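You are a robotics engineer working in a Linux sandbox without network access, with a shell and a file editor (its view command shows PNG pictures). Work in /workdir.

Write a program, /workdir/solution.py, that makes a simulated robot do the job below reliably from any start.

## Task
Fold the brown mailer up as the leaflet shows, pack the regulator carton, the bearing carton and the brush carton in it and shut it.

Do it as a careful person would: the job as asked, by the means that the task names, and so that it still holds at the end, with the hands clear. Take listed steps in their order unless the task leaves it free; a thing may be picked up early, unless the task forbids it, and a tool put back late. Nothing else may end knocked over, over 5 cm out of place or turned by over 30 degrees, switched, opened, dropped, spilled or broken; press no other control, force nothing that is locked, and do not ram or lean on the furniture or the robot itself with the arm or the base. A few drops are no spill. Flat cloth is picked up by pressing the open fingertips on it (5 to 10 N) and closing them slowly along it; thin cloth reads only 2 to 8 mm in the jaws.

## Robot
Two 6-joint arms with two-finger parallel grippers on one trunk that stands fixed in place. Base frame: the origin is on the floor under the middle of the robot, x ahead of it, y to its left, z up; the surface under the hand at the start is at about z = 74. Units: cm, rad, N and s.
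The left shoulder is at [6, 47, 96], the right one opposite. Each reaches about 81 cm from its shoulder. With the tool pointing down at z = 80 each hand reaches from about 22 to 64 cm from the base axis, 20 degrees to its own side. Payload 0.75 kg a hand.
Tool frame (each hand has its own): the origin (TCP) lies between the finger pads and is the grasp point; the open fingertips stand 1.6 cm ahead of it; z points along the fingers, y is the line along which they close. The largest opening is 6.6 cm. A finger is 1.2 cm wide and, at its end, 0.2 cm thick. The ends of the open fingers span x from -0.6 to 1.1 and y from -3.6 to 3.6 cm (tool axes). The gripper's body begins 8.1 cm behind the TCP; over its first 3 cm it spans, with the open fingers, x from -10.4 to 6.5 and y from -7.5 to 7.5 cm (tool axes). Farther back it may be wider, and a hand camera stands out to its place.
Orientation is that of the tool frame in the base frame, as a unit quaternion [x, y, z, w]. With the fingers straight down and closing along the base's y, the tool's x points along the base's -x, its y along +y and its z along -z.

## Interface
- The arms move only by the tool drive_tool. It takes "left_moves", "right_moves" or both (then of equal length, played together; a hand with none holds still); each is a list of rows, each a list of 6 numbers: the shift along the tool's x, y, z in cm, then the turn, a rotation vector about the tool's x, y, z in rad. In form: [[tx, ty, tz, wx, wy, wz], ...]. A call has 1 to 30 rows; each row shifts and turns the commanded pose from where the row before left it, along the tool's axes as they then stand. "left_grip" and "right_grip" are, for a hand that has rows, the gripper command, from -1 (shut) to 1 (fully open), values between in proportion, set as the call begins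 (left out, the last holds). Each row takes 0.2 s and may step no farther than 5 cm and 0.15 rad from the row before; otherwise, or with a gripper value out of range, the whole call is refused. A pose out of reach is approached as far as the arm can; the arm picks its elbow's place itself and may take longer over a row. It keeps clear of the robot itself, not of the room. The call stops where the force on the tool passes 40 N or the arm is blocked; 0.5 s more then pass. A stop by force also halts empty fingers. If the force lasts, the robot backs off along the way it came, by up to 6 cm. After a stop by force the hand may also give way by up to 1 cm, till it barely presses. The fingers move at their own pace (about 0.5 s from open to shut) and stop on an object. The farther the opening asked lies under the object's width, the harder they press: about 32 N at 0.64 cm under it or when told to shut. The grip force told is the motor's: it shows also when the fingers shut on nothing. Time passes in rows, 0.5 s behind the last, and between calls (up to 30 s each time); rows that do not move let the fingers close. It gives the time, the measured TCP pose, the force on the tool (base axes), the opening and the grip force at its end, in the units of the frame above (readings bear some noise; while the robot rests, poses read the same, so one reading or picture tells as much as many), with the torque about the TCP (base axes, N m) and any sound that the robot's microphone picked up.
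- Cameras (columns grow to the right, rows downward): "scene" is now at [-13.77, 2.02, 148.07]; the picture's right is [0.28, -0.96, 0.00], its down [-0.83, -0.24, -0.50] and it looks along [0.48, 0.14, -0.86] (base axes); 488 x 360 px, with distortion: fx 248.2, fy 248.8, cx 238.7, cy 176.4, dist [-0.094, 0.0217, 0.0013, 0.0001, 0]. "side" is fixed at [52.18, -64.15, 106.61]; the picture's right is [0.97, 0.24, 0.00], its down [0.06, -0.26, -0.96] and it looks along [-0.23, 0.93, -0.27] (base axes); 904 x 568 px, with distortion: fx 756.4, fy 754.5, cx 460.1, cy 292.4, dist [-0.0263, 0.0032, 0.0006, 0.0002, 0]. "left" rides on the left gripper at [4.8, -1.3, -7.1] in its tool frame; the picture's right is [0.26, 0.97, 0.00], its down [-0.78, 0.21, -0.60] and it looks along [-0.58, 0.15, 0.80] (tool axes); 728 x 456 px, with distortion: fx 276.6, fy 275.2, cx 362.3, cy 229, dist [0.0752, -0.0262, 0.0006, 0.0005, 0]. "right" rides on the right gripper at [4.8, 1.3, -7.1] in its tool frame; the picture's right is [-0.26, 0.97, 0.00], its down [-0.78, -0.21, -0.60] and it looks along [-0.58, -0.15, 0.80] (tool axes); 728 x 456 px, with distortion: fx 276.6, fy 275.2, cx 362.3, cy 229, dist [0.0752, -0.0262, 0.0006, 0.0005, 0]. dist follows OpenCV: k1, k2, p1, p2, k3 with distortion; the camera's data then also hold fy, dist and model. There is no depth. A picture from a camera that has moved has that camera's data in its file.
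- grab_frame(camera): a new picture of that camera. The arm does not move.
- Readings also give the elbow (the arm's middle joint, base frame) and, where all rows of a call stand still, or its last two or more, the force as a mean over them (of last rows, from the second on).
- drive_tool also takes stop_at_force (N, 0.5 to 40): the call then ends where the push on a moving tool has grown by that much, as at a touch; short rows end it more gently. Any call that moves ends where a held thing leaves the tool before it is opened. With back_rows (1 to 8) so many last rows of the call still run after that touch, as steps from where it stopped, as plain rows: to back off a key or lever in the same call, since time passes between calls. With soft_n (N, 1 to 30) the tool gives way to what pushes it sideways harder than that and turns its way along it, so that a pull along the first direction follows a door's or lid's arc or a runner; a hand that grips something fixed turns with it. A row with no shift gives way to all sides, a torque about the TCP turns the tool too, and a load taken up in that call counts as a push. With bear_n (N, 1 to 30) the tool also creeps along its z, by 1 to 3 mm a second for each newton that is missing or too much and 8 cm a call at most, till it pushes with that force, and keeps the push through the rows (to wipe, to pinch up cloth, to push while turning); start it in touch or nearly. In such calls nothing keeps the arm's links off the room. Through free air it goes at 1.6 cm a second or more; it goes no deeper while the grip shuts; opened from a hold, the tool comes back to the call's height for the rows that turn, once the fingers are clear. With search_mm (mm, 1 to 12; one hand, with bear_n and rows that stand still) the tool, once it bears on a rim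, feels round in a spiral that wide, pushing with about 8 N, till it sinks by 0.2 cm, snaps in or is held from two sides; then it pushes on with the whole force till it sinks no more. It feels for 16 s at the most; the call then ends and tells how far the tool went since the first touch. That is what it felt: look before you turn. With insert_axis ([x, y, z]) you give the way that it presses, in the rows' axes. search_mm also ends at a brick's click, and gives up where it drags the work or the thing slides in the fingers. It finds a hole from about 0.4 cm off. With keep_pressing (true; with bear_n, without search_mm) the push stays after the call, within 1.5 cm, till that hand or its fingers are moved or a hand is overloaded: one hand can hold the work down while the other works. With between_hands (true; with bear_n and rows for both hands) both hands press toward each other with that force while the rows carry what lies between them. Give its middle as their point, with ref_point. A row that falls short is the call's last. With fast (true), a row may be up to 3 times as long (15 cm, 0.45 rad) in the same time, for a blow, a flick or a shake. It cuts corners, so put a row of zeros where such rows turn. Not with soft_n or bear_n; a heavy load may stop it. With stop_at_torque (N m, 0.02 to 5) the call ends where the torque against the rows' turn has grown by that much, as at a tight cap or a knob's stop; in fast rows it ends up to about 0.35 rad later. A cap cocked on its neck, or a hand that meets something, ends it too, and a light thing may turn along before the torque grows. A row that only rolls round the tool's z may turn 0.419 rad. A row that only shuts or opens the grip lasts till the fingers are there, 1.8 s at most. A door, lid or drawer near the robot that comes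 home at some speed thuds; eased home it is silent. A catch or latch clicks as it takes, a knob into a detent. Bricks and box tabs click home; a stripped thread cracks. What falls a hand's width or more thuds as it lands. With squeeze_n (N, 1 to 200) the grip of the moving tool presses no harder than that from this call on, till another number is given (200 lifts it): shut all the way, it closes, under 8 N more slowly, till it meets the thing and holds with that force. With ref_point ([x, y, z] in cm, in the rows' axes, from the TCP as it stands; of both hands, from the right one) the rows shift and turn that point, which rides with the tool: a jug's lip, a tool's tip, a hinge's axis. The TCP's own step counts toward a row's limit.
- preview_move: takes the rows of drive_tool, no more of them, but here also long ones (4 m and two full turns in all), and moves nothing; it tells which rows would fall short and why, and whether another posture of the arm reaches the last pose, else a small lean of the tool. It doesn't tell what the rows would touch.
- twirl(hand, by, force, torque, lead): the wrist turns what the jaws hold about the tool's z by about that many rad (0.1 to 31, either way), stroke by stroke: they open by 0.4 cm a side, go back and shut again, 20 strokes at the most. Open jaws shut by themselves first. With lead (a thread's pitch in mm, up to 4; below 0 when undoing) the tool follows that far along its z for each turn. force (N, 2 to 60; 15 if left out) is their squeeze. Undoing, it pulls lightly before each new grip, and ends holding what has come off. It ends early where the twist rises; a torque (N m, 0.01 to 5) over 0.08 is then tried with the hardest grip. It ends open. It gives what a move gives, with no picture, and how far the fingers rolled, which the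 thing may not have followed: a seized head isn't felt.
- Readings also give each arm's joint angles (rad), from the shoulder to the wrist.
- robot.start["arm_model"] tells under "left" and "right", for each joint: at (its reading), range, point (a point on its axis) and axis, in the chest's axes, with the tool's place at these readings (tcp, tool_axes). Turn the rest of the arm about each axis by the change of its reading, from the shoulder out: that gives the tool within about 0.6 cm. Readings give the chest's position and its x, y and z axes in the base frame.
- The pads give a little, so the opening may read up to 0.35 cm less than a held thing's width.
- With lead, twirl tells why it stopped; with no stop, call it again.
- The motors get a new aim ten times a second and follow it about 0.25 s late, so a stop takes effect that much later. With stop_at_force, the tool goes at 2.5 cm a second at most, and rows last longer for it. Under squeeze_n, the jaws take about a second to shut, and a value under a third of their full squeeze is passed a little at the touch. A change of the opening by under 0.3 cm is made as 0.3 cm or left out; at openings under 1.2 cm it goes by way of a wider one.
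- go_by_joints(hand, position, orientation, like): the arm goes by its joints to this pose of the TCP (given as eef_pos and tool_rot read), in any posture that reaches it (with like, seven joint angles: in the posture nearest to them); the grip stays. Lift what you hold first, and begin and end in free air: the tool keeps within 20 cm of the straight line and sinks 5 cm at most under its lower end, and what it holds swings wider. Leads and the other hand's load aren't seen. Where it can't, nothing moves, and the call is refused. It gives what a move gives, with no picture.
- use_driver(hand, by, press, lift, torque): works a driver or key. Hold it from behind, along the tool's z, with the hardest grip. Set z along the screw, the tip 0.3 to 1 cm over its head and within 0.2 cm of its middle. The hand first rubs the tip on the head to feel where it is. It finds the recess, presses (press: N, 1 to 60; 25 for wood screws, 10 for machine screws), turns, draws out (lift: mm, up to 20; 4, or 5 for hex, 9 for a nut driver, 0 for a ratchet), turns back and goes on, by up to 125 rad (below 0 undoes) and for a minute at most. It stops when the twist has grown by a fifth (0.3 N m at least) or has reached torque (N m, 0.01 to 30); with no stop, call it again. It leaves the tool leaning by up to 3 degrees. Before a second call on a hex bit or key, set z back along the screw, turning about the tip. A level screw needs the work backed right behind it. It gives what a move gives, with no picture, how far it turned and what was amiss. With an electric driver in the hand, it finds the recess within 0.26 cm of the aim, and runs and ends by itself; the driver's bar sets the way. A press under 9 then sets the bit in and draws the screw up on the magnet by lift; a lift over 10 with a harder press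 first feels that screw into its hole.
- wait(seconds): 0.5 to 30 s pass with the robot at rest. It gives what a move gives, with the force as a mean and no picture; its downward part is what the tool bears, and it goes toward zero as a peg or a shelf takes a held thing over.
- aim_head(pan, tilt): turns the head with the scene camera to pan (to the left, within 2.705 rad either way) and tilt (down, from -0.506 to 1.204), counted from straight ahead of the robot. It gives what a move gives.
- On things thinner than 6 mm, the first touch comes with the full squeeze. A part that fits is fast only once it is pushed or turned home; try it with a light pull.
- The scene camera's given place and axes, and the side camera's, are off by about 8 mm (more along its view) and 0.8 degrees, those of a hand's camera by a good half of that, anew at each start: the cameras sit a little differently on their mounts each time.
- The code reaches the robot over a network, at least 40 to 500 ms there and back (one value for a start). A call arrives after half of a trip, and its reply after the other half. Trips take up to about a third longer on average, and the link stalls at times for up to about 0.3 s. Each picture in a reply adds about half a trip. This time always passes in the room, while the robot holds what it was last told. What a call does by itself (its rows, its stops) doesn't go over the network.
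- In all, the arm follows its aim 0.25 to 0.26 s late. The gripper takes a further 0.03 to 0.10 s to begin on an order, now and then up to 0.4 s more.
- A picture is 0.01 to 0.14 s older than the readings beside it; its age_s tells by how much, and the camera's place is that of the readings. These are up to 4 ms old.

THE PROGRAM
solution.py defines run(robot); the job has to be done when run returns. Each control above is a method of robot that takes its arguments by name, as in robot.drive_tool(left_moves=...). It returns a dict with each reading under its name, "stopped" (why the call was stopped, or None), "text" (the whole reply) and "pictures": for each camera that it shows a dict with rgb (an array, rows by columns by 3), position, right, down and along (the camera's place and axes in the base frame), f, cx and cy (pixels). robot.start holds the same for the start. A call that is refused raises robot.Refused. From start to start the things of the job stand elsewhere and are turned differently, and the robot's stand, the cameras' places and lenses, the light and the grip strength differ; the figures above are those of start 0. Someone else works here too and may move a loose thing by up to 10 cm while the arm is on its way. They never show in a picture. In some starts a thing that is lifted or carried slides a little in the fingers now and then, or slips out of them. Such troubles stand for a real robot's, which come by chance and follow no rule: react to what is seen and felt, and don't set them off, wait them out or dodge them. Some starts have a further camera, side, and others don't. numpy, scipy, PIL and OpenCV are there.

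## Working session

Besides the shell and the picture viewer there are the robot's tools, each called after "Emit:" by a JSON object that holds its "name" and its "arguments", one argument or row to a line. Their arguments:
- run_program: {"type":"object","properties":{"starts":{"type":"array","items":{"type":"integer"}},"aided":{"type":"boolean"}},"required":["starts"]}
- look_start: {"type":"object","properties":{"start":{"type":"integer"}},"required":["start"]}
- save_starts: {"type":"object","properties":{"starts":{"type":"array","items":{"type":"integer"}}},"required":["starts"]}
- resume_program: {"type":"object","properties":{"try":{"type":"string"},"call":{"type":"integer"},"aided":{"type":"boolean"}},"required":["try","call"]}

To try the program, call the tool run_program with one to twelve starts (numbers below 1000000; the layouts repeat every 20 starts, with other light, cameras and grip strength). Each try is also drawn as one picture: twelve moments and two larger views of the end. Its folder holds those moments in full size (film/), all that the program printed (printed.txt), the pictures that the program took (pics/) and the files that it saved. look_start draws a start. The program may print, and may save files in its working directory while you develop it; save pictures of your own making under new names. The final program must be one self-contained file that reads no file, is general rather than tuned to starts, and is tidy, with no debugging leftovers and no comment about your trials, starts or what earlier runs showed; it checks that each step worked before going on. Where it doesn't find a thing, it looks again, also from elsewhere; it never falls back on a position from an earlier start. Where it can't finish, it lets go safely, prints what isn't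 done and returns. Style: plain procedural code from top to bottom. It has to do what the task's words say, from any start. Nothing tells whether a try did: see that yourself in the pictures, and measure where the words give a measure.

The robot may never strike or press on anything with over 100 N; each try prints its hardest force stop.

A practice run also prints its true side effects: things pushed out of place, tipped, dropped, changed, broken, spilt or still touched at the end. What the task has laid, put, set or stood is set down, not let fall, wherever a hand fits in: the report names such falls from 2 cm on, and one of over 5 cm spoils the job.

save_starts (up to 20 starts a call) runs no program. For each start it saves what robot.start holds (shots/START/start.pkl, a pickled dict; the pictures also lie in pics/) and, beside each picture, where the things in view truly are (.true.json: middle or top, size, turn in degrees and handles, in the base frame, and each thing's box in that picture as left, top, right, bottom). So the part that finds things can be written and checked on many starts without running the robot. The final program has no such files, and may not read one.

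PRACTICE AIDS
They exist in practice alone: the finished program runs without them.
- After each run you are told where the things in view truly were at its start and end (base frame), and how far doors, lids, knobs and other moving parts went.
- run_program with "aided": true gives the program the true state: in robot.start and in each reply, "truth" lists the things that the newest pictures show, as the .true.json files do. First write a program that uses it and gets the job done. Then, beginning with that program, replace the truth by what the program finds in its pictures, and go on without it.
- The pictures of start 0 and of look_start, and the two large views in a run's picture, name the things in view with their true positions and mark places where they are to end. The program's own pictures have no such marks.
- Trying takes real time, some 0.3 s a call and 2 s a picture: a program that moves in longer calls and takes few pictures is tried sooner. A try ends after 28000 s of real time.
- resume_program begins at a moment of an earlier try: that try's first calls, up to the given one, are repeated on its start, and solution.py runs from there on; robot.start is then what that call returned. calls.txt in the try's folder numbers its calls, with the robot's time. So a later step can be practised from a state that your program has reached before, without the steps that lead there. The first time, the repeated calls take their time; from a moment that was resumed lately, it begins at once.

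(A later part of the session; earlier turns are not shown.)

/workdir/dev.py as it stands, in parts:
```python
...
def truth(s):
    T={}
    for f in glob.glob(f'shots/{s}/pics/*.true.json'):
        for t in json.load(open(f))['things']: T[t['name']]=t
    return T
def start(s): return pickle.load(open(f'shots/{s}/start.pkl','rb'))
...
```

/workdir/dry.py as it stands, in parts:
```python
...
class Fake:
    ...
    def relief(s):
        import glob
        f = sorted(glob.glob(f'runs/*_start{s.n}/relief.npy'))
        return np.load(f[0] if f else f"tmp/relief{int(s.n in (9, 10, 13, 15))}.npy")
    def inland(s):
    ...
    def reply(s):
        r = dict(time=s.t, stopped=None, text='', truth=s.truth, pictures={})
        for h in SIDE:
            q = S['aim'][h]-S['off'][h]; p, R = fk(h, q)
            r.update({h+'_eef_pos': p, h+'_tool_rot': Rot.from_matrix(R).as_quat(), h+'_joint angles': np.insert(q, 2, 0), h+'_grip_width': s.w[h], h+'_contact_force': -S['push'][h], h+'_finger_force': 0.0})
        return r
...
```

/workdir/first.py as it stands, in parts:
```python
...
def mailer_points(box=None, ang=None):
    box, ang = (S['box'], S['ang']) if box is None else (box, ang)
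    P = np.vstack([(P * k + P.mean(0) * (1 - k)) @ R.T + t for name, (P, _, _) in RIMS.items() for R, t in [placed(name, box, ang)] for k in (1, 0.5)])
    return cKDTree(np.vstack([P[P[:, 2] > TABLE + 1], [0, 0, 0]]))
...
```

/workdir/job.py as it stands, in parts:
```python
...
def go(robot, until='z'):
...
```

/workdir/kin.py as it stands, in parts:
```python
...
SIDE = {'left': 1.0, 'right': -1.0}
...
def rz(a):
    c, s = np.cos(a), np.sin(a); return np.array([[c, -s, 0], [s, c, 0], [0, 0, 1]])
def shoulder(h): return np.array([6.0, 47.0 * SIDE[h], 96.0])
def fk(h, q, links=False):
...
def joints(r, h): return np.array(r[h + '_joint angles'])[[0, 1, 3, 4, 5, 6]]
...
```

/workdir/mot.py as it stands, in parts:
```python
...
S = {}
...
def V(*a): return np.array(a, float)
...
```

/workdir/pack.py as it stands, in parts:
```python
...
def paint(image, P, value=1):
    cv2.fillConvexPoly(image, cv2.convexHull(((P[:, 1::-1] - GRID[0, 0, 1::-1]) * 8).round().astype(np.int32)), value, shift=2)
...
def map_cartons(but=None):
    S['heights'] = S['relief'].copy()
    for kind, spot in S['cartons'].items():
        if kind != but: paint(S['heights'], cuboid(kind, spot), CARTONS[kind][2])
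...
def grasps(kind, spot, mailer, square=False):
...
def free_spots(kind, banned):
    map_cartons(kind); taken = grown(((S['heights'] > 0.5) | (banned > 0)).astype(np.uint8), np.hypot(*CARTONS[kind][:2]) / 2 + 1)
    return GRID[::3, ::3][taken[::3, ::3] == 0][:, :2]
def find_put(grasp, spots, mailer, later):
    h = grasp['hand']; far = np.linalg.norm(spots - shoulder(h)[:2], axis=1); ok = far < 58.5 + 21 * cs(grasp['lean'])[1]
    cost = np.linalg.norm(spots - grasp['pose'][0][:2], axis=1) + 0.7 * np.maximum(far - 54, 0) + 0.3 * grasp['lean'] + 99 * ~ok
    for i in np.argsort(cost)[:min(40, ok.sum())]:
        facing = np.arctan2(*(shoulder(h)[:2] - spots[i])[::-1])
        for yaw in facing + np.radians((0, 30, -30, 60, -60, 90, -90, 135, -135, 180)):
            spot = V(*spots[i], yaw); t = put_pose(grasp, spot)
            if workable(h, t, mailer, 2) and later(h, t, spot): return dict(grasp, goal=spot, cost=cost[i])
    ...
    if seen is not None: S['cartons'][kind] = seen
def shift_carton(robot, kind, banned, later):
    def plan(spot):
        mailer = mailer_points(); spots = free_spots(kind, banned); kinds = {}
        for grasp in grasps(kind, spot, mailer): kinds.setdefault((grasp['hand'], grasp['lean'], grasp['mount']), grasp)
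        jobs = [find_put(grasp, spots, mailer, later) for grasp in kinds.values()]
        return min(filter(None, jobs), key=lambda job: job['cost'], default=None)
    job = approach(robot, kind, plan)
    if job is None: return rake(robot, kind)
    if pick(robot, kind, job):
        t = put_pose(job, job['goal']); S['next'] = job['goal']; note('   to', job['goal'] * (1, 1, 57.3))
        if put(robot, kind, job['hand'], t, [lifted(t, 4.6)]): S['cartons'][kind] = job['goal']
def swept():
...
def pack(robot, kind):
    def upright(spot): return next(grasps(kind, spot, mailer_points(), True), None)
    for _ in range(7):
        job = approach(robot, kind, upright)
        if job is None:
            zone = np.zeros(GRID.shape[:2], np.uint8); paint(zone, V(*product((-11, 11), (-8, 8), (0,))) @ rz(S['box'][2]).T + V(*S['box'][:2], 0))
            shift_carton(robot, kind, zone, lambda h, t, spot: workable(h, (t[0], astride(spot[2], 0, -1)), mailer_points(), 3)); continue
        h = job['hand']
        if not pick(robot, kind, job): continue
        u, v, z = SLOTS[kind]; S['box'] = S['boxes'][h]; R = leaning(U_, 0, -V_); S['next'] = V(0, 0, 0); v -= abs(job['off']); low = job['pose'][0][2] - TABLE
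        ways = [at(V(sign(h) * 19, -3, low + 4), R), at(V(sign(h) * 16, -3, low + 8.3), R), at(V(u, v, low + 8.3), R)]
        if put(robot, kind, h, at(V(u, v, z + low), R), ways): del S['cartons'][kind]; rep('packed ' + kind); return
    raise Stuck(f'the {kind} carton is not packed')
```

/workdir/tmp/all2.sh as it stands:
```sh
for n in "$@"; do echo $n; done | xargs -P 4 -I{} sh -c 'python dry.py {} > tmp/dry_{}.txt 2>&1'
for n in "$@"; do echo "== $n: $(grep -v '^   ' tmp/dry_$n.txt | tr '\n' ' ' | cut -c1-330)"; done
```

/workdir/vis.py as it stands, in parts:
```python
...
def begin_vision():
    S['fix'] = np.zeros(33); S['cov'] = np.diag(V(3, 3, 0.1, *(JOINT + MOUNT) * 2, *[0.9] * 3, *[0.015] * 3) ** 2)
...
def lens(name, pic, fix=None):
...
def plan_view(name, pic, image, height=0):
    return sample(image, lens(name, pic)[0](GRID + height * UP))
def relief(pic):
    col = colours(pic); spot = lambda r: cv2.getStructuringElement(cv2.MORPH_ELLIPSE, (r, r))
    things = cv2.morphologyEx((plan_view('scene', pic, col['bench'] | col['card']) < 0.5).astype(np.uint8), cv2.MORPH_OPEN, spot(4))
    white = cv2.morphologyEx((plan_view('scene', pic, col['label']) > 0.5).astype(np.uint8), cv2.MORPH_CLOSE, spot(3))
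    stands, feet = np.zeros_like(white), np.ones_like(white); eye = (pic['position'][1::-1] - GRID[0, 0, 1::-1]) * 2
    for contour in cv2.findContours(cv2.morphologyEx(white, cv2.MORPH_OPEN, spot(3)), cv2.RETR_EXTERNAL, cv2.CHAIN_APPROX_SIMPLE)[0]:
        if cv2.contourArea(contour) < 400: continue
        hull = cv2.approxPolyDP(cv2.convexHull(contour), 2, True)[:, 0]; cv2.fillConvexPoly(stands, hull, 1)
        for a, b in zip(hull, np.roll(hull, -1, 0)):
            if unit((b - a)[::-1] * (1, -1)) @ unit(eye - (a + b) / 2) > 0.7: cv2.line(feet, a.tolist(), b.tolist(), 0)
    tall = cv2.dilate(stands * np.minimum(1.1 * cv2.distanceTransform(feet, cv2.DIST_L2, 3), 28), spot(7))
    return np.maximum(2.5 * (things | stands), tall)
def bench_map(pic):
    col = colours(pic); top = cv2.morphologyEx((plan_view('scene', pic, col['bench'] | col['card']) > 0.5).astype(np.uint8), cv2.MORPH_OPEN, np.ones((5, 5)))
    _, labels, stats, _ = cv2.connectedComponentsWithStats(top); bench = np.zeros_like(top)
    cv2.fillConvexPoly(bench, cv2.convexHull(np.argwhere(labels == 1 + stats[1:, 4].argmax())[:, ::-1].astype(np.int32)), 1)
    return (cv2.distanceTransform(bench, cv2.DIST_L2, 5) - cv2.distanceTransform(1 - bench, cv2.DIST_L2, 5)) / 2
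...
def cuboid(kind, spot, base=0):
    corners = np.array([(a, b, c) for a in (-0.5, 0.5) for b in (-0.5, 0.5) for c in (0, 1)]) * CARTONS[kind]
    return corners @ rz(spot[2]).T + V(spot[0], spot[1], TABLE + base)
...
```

```bash
cd /workdir; cat dev.py; ls runs | tail -20; ls runs/*/relief.npy; cat tmp/feas.py | head -30
```

```text
import json,glob,pickle,numpy as np,cv2
from tools_mont import mont
def project(cam,P):
    P=np.asarray(P,float)-np.asarray(cam['position'])
    x=P@np.asarray(cam['right']); y=P@np.asarray(cam['down']); z=P@np.asarray(cam['along'])
    z=np.where(z>1e-3,z,np.nan)
    x=x/z;y=y/z;r2=x*x+y*y
    k1,k2,p1,p2,k3=cam['dist']
    r2=np.where(r2<2.9,r2,np.nan)
    g=1+k1*r2+k2*r2*r2+k3*r2**3
    xd=x*g+2*p1*x*y+p2*(r2+2*x*x); yd=y*g+p1*(r2+2*y*y)+2*p2*x*y
    return np.stack([cam['f']*xd+cam['cx'],cam['fy']*yd+cam['cy']],-1)
def loadcam(png):
    c=json.load(open(png[:-4]+'.json')); c['rgb']=cv2.imread(png)[:,:,::-1].copy(); return c
def truth(s):
    T={}
    for f in glob.glob(f'shots/{s}/pics/*.true.json'):
        for t in json.load(open(f))['things']: T[t['name']]=t
    return T
def start(s): return pickle.load(open(f'shots/{s}/start.pkl','rb'))
def warp(cam,G):
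    uv=np.nan_to_num(project(cam,G),nan=-10).astype(np.float32)
    return cv2.remap(cam['rgb'],uv[...,0],uv[...,1],cv2.INTER_LINEAR)
045_start7
046_start0
046_start6
047_start0
048_start6
049_start0
049_start10
050_start0
050_start10
051_start0
051_start10
052_start10
053_start10
054_start10
055_start10
056_start10
057_start10
058_start10
059_start0
059_start4
runs/059_start0/relief.npy
runs/059_start4/relief.npy
import sys; sys.path.insert(0,'/workdir')
import dry, job, traceback
from job import *
class Quick(dry.Fake):
    def drive_tool(s, **a):
        for h in SIDE:
            if h+'_grip' in a: s.w[h] = 3.3*(a[h+'_grip']+1)
        st=[f.name for f in traceback.extract_stack()][::-1]; st=[n for n in st[st.index('move')+1:] if n not in('goto','visit','feel','descend','<lambda>','<genexpr>','track')][0]
        for h,rows in S['rows'].items():
            for q in rows:
                e,w,p,R=fk(h,q,True); P=HULL@R.T+p+1.6*R[:,2]
                for k,v in (('reach',60.6-np.linalg.norm(w-shoulder(h))),('q5',abs(q[4])*5),('beam',np.hypot(np.maximum(P[:,0]-17.7,0),np.maximum(P[:,2]-83.3,0)).min()),('q2',(1.221-q[1])*20)):
                    if v<s.m.get(k,(9,))[0]: s.m[k]=(v,h[0]+':'+st)
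        return s.reply()
    def check(s,tag): pass
def only_put(robot):
    for h in SIDE:
        for kind in CARTONS:
            u, v, z = SLOTS[kind]; R = leaning(U_, 0, -V_); v -= {'regulator':1.6,'bearing':0,'brush':0.7}[kind]
            for t in (at(V(sign(h) * 19, -3, 4.6), R), at(V(sign(h) * 16, -3, 9), R), at(V(u, v, 9), R), at(V(u, v, z+0.6), R)): goto(robot,h,t)
        visit(robot,h,aside(h))
ORDER['m']=only_put
def trial(box,first,last):
    r=Quick(0); r.m={}; r.want=[]; S.clear(); S['fake']=r; begin(r); begin_vision(); S['box']=box; S['heights']=np.zeros(GRID.shape[:2]); S['relief']=S['heights']; S['cartons']={}; S['inland']=np.full(GRID.shape[:2],9.)*np.sign(GRID[...,1]-float(__import__('os').environ.get('EDGE',-99)))
    for h in SIDE: visit(r,h,aside(h))
    S['ang']=dict(back=55,lid=2,tuck=15) if first=='g0' else dict(TRAY,lid=0,tuck=12); r.m={}
    keys=list(ORDER)
    try:
        for k in keys[keys.index(first):keys.index(last)]: ORDER[k](r)
    except ValueError as e:
```

```bash
cd /workdir; cat > tmp/dbg4.py <<'E'
import sys; sys.path.insert(0,'/workdir')
import dry, job
from job import *
r = dry.Fake(int(sys.argv[1])); S['fake']=r; r.want=[]
try: go(r,'z')
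except ValueError as e: print(e)
kind=sys.argv[2]; spot=S['cartons'][kind]; mailer=mailer_points()
print(S['cartons'], S['box'], S['ang'])
G=list(grasps(kind,spot,mailer)); print(len(G), sorted({(g['hand'],g['lean'],g['mount']) for g in G}))
zone = np.zeros(GRID.shape[:2], np.uint8); paint(zone, V(*product((-11, 11), (-8, 8), (0,))) @ rz(S['box'][2]).T + V(*S['box'][:2], 0))
spots=free_spots(kind,zone)
im=np.dstack([np.clip(S['heights']*20,0,255)]*3).astype(np.uint8); im[zone>0]=(0,0,200)
for p in spots: im[int((p[0]+5)*2),int((p[1]+65)*2)]=(0,255,0)
for h in SIDE: cv2.circle(im,(int((shoulder(h)[1]+65)*2),22),111,(255,100,0))
im=cv2.resize(im[::-1,::-1],None,fx=3,fy=3,interpolation=0)
sc=cv2.resize(r.start['pictures']['scene']['rgb'][:,:,::-1],(813,600))
cv2.imwrite('tmp/a.png',np.hstack([im,sc]))
E
python tmp/dbg4.py 4 bearing
```

```text
the bearing carton is out of reach
{'bearing': array([66.3       , 16.4       ,  1.20427718]), 'brush': array([62.5       ,  7.        ,  1.72787596])} [36.          1.7        -1.57079633] {'tuck': 15, 'back': 90, 'lid': 2, 'innerR': 90, 'innerL': 90, 'front': 90, 'backearL': 90, 'backearR': 90, 'frontearL': 90, 'frontearR': 90, 'outerR': 90, 'topR': 90, 'outerL': 90, 'topL': 90}
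31 [('left', 30, -1), ('left', 30, 1), ('left', 38, -1), ('left', 38, 1), ('left', 45, -1)]
```

View /workdir/tmp/a.png

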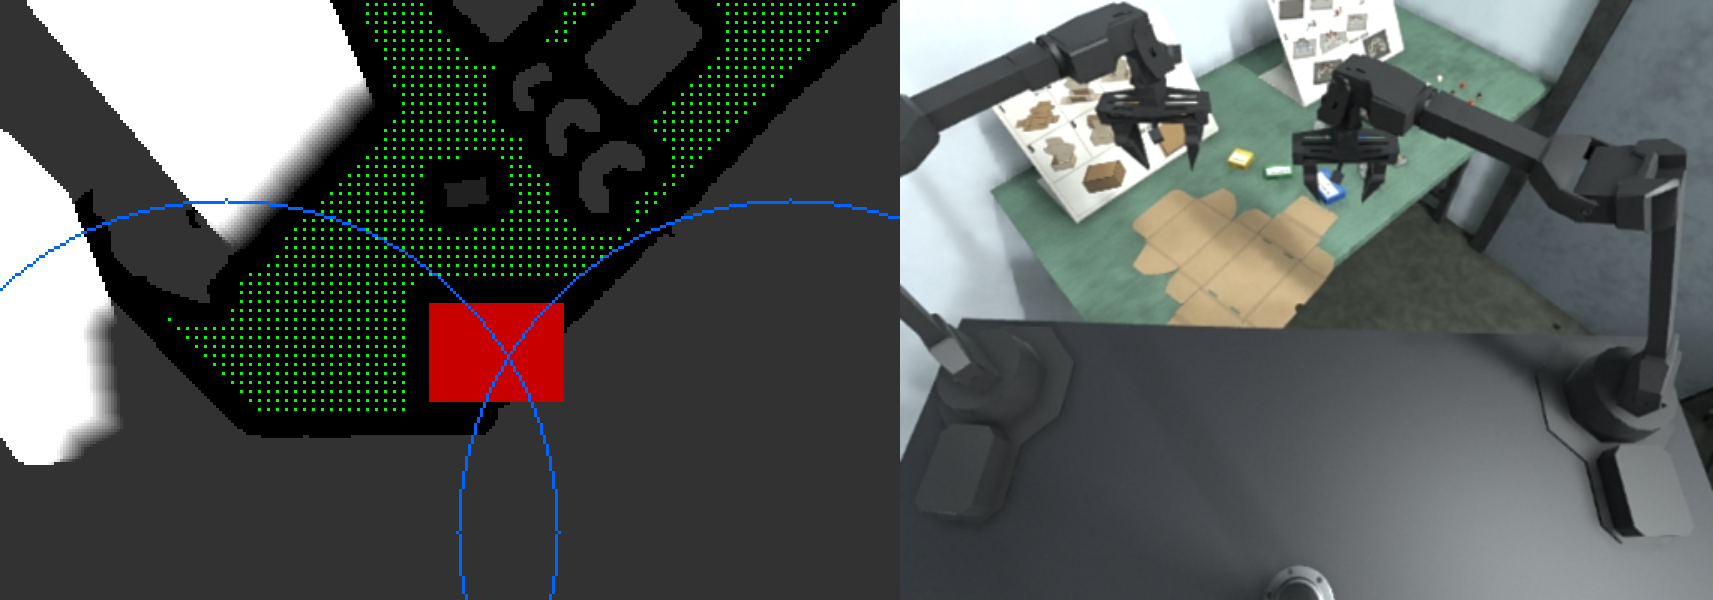

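```bash
cd /workdir; python - <<'E'
s=open('pack.py').read()
s=s.replace("""def find_put(grasp, spots, mailer, later):
    h = grasp['hand']; far = np.linalg.norm(spots - shoulder(h)[:2], axis=1); ok = far < 58.5 + 21 * cs(grasp['lean'])[1]""","""def find_put(grasp, spots, mailer, later, within):
    h = grasp['hand']; far = np.linalg.norm(spots - shoulder(h)[:2], axis=1); ok = far < min(within, 58.5 + 21 * cs(grasp['lean'])[1])""")
s=s.replace("[:min(40, ok.sum())]","[:min(70, ok.sum())]")
s=s.replace("def shift_carton(robot, kind, banned, later):","def shift_carton(robot, kind, banned, later, within=99):").replace("find_put(grasp, spots, mailer, later) for","find_put(grasp, spots, mailer, later, within) for")
s=s.replace("mailer_points(), 3)); continue","mailer_points(), 3), 55.5); continue")
open('pack.py','w').write(s)
E
time bash tmp/all2.sh 4 2 1 3 5 7 8 14 19
```

```text
== 4: [('run', 3), ('go', 68), ('stage_n', 48), ('pack', 174)] the regulator carton is out of reach time 622 calls 303 
== 2: time 1015 calls 507 
== 1: [('run', 3), ('go', 68), ('stage_n', 48), ('pack', 174)] the regulator carton is out of reach time 708 calls 356 
== 3: time 972 calls 489 
== 5: time 1008 calls 507 
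== 7: time 1043 calls 513 
== 8: [('run', 3), ('go', 68), ('stage_b', 6), ('clear_bench', 164)] the brush carton is out of reach time 123 calls 69 
== 14: [('run', 3), ('go', 68), ('stage_b', 6), ('clear_bench', 164)] the brush carton is out of reach time 91 calls 51 
== 19: [('run', 3), ('go', 68), ('stage_b', 6), ('clear_bench', 164)] the regulator carton is out of reach time 62 calls 35 
real	2m3.208s
user	3m51.612s
sys	0m0.780s
```

```bash
cd /workdir; sed -i 's/mailer_points(), 3), 55.5)/mailer_points(), 3), 57)/' pack.py; python - <<'E'
from dev import *
T=truth(8)
for k,t in T.items():
    if 'mailer' not in k: print(k, {a:b for a,b in t.items() if a not in('name','box')})
E
```

```text
regulator carton {'centre': [43.0, -17.7, 75.0], 'size': [8.5, 5.2, 2.0], 'yaw': 162.0, 'tilt': 0, 'foot_top_z': [74.0, 76.0]}
bearing carton {'centre': [53.7, 15.2, 74.8], 'size': [4.6, 4.6, 1.7], 'yaw': -130.0, 'tilt': 0, 'foot_top_z': [74.0, 75.7]}
brush carton {'centre': [62.2, 5.5, 74.8], 'size': [6.2, 3.6, 1.6], 'yaw': -119.0, 'tilt': 0, 'foot_top_z': [74.0, 75.6]}
```

```bash
cd /workdir; cat > tmp/mkrelief.py <<'E'
import sys; sys.path.insert(0,'/workdir')
from job import *
from dev import start, truth
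import vis
ims=[]
for n in range(20):
    st=start(n); begin_vision(); pic={**st['pictures']['scene'],'q':None}; pr,eye=lens('scene',pic)
    mask=np.zeros(pic['rgb'].shape[:2],np.uint8)
    for h in SIDE:
        e,w,p,R=fk(h,joints(st,h),True)
        for c,r in [(c,4.6) for c in np.vstack([np.linspace(shoulder(h),e,12),np.linspace(e,w,12)])]+[(b[:3]@R.T+p+1.6*R[:,2],b[3]+1) for b in BALLS]+[(p+R[:,1]*y+R[:,2]*.5,1.8) for y in(-3.4,3.4)]:
            cv2.circle(mask,tuple(pr(c).astype(int).tolist()),int(r*pic['f']/((c-eye)@pic['along'])),1,-1)
    H=relief(pic); arm=plan_view('scene',pic,mask)>0.3; inl=bench_map(pic)
    H[arm&(H<3)&(inl>0)]=0
    np.save(f'tmp/relief_{n}.npy',H); ims.append(np.clip(H*20,0,255).astype(np.uint8)[::-1,::-1])
cv2.imwrite('tmp/a.png',np.vstack([np.hstack(ims[i:i+5]) for i in range(0,20,5)]))
E
python tmp/mkrelief.py; sed -i 's|f"tmp/relief{int(s.n in (9, 10, 13, 15))}.npy"|f"tmp/relief_{s.n}.npy"|' dry.py
```

```text
(no output)
```

View /workdir/tmp/a.png

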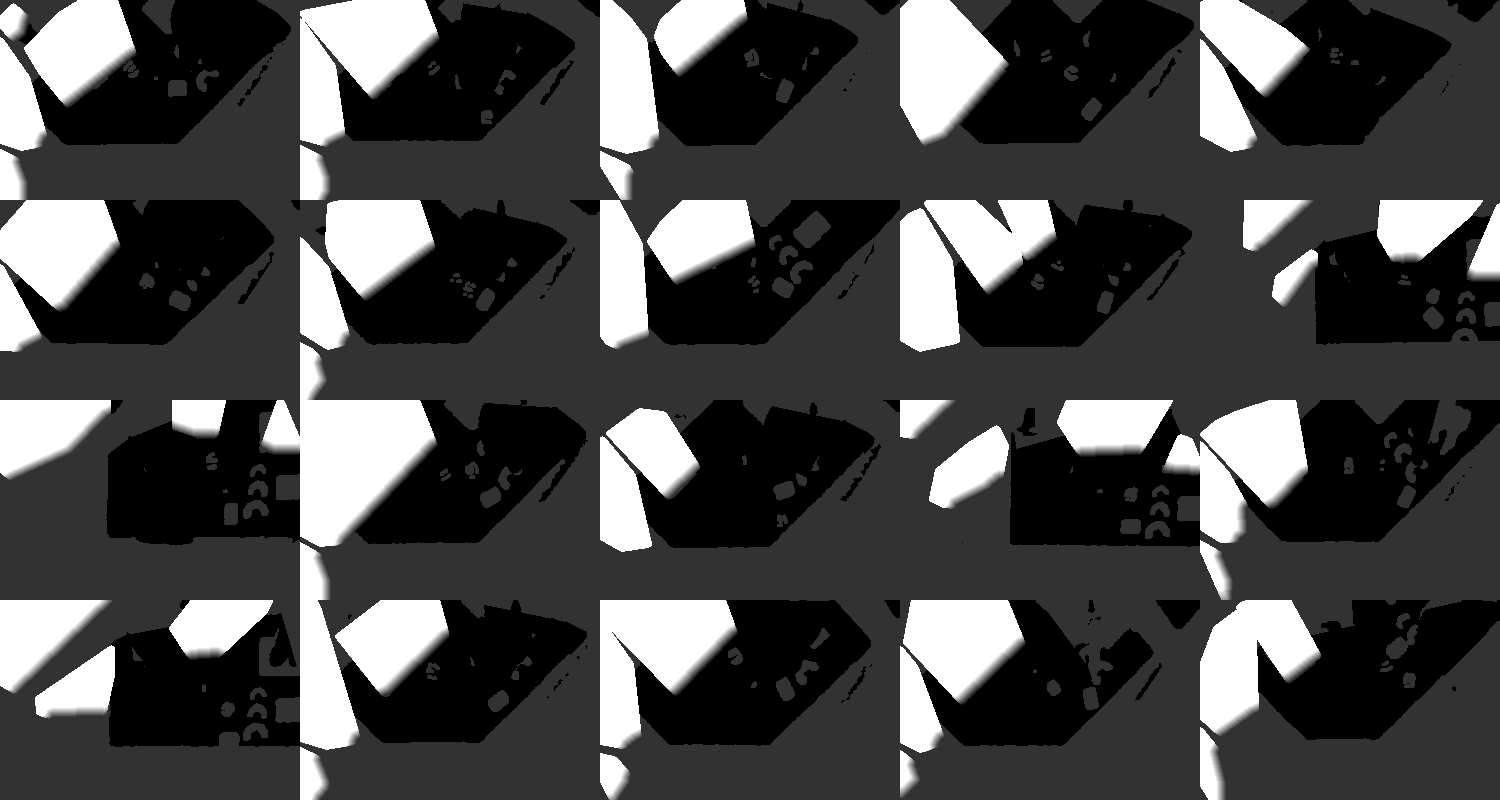

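```bash
cd /workdir; python - <<'E'
s=open('vis.py').read()
s=s.replace("white = cv2.morphologyEx((plan_view('scene', pic, col['label']) > 0.5).astype(np.uint8)","white = cv2.morphologyEx(((plan_view('scene', pic, col['label']) > 0.5) & (bench_map(pic) > 0)).astype(np.uint8)")
s=s.replace("if cv2.contourArea(contour) < 400: continue","if cv2.contourArea(contour) < 250: continue")
open('vis.py','w').write(s)
E
python tmp/mkrelief.py
```

```text
(no output)
```

View /workdir/tmp/a.png

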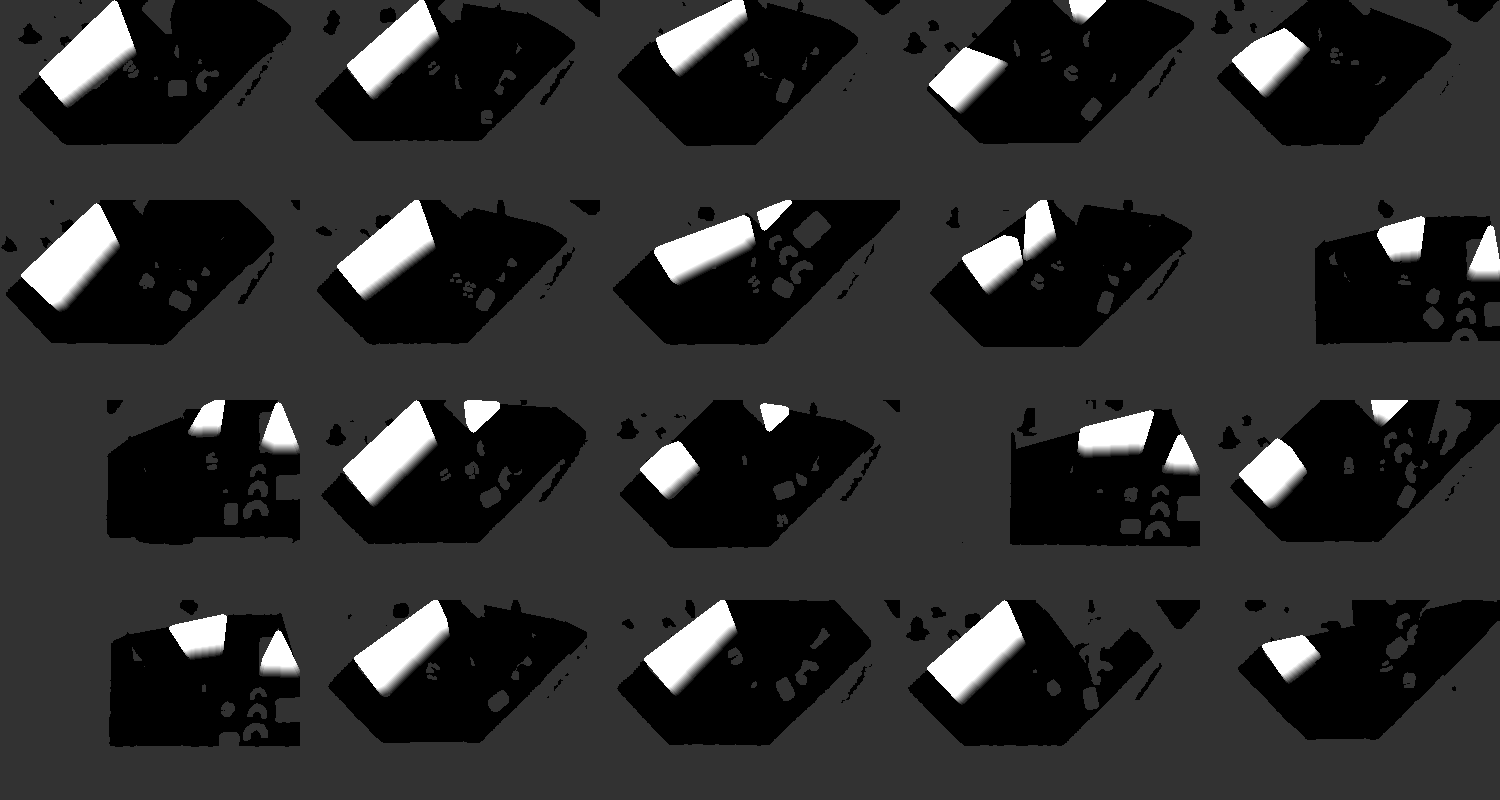

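```bash
cd /workdir; sed -i 's/return np.maximum(2.5 \* (things | stands), tall)/return np.maximum(2.5 * (things | stands | (bench_map(pic) <= 0)), tall)/' vis.py; python tmp/mkrelief.py; time bash tmp/all2.sh $(seq 0 19)
```

```text
== 0: time 1076 calls 549 
== 1: time 1032 calls 525 
== 2: time 1012 calls 506 
== 3: time 966 calls 488 
== 4: time 975 calls 487 
== 5: time 994 calls 492 
== 6: [('run', 3), ('go', 68), ('stage_n', 48), ('pack', 174)] the regulator carton is out of reach time 710 calls 356 
== 7: time 1022 calls 510 
== 8: [('run', 3), ('go', 68), ('stage_b', 6), ('clear_bench', 164)] the brush carton is out of reach time 125 calls 69 
== 9: time 904 calls 447 
== 10: time 932 calls 464 
== 11: time 1019 calls 509 
== 12: time 985 calls 496 
== 13: time 904 calls 448 
== 14: [('run', 3), ('go', 68), ('stage_b', 6), ('clear_bench', 164)] the regulator carton is out of reach time 63 calls 35 
== 15: time 926 calls 463 
== 16: time 1007 calls 506 
== 17: time 999 calls 513 
== 18: [('run', 3), ('go', 68), ('stage_n', 48), ('pack', 174)] the regulator carton is out of reach time 698 calls 355 
== 19: [('run', 3), ('go', 68), ('stage_b', 6), ('clear_bench', 164)] the regulator carton is out of reach time 62 calls 35 
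real	5m24.678s
user	10m33.727s
sys	0m1.494s
```

```bash
cd /workdir; cat > tmp/dbg4.py <<'E'
import sys; sys.path.insert(0,'/workdir')
import dry, job
from job import *
class Quick(dry.Fake):
    def drive_tool(s, **a):
        for h in SIDE:
            if h+'_grip' in a: s.w[h] = 3.3*(a[h+'_grip']+1)
        return s.reply()
    def check(s,tag): pass
ims=[]
for n in sys.argv[1:]:
    S.clear(); r = Quick(int(n)); S['fake']=r; r.want=[]
    try: go(r,'n'); print(n,'ok'); continue
    except ValueError as e: print(n,e); kind=str(e).split()[1]
    spot=S['cartons'][kind]; mailer=mailer_points()
    print('  ',S['stage'],{k:(v*(1,1,57.3)).round() for k,v in S['cartons'].items()}, S['box'].round(1))
    G=list(grasps(kind,spot,mailer)); print('  ',len(G), sorted({(g['hand'],g['lean'],g['mount']) for g in G}))
    zone = np.zeros(GRID.shape[:2], np.uint8); paint(zone, V(*product((-11, 11), (-8, 8), (0,))) @ rz(S['box'][2]).T + V(*S['box'][:2], 0))
    if S['stage']=='after v': zone=swept()
    spots=free_spots(kind,zone); map_cartons()
    im=np.dstack([np.clip(S['heights']*40,0,255)]*3).astype(np.uint8); im[zone>0,2]=200
    for p in spots: im[int((p[0]+5)*2),int((p[1]+65)*2)]=(0,255,0)
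    for h in SIDE: cv2.circle(im,(int((shoulder(h)[1]+65)*2),22),114,(255,100,0))
    for k,v in S['cartons'].items(): c=np.zeros(GRID.shape[:2],np.uint8); paint(c,cuboid(k,v)); im[c>0]=(0,255,255) if k==kind else (255,255,0)
    im=cv2.resize(im[30:190,60:230][::-1,::-1],None,fx=3,fy=3,interpolation=0); cv2.putText(im,n,(5,20),0,.7,(0,0,255),2); ims.append(im)
if ims:
    ims+=[ims[0]*0]*(-len(ims)%3); cv2.imwrite('tmp/a.png',np.vstack([np.hstack(ims[i:i+3]) for i in range(0,len(ims),3)]))
E
time python tmp/dbg4.py 6 8 14 18 19
```

```text
6 the regulator carton is out of reach
   after m {'regulator': array([  56.,   -6., -141.]), 'bearing': array([  50.,  -20., -149.]), 'brush': array([ 58.,   7., 142.])} [36.   1.7 -1.6]
   10 [('right', 22, -1), ('right', 30, -1), ('right', 30, 1), ('right', 38, -1), ('right', 38, 1)]
8 the brush carton is out of reach
   after v {'regulator': array([ 54., -14., -55.]), 'bearing': array([ 60.,  16., 150.]), 'brush': array([  62.,    6., -119.])} [30.1 12.  -0.5]
   0 []
14 the regulator carton is out of reach
   after v {'regulator': array([ 44., -20., 152.]), 'bearing': array([59., 10., 98.]), 'brush': array([ 61.,  -8., -44.])} [29.9  6.6 -0.5]
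   52 [('right', 0, -1), ('right', 0, 1), ('right', 12, -1), ('right', 12, 1), ('right', 22, -1), ('right', 22, 1), ('right', 30, -1), ('right', 30, 1), ('right', 38, -1)]
18 the regulator carton is out of reach
   after m {'regulator': array([  56.,   -4., -139.]), 'bearing': array([ 56.,   6., 141.]), 'brush': array([ 61.,  18., 152.])} [36.   1.7 -1.6]
   6 [('right', 30, -1), ('right', 38, -1), ('right', 38, 1)]
19 the regulator carton is out of reach
   after v {'regulator': array([ 66., -15., -49.]), 'bearing': array([ 50., -22.,  83.]), 'brush': array([ 58., -10., -60.])} [33.3  5.9 -0.6]
   0 []
real	0m5.144s
user	0m5.303s
sys	0m0.044s
```

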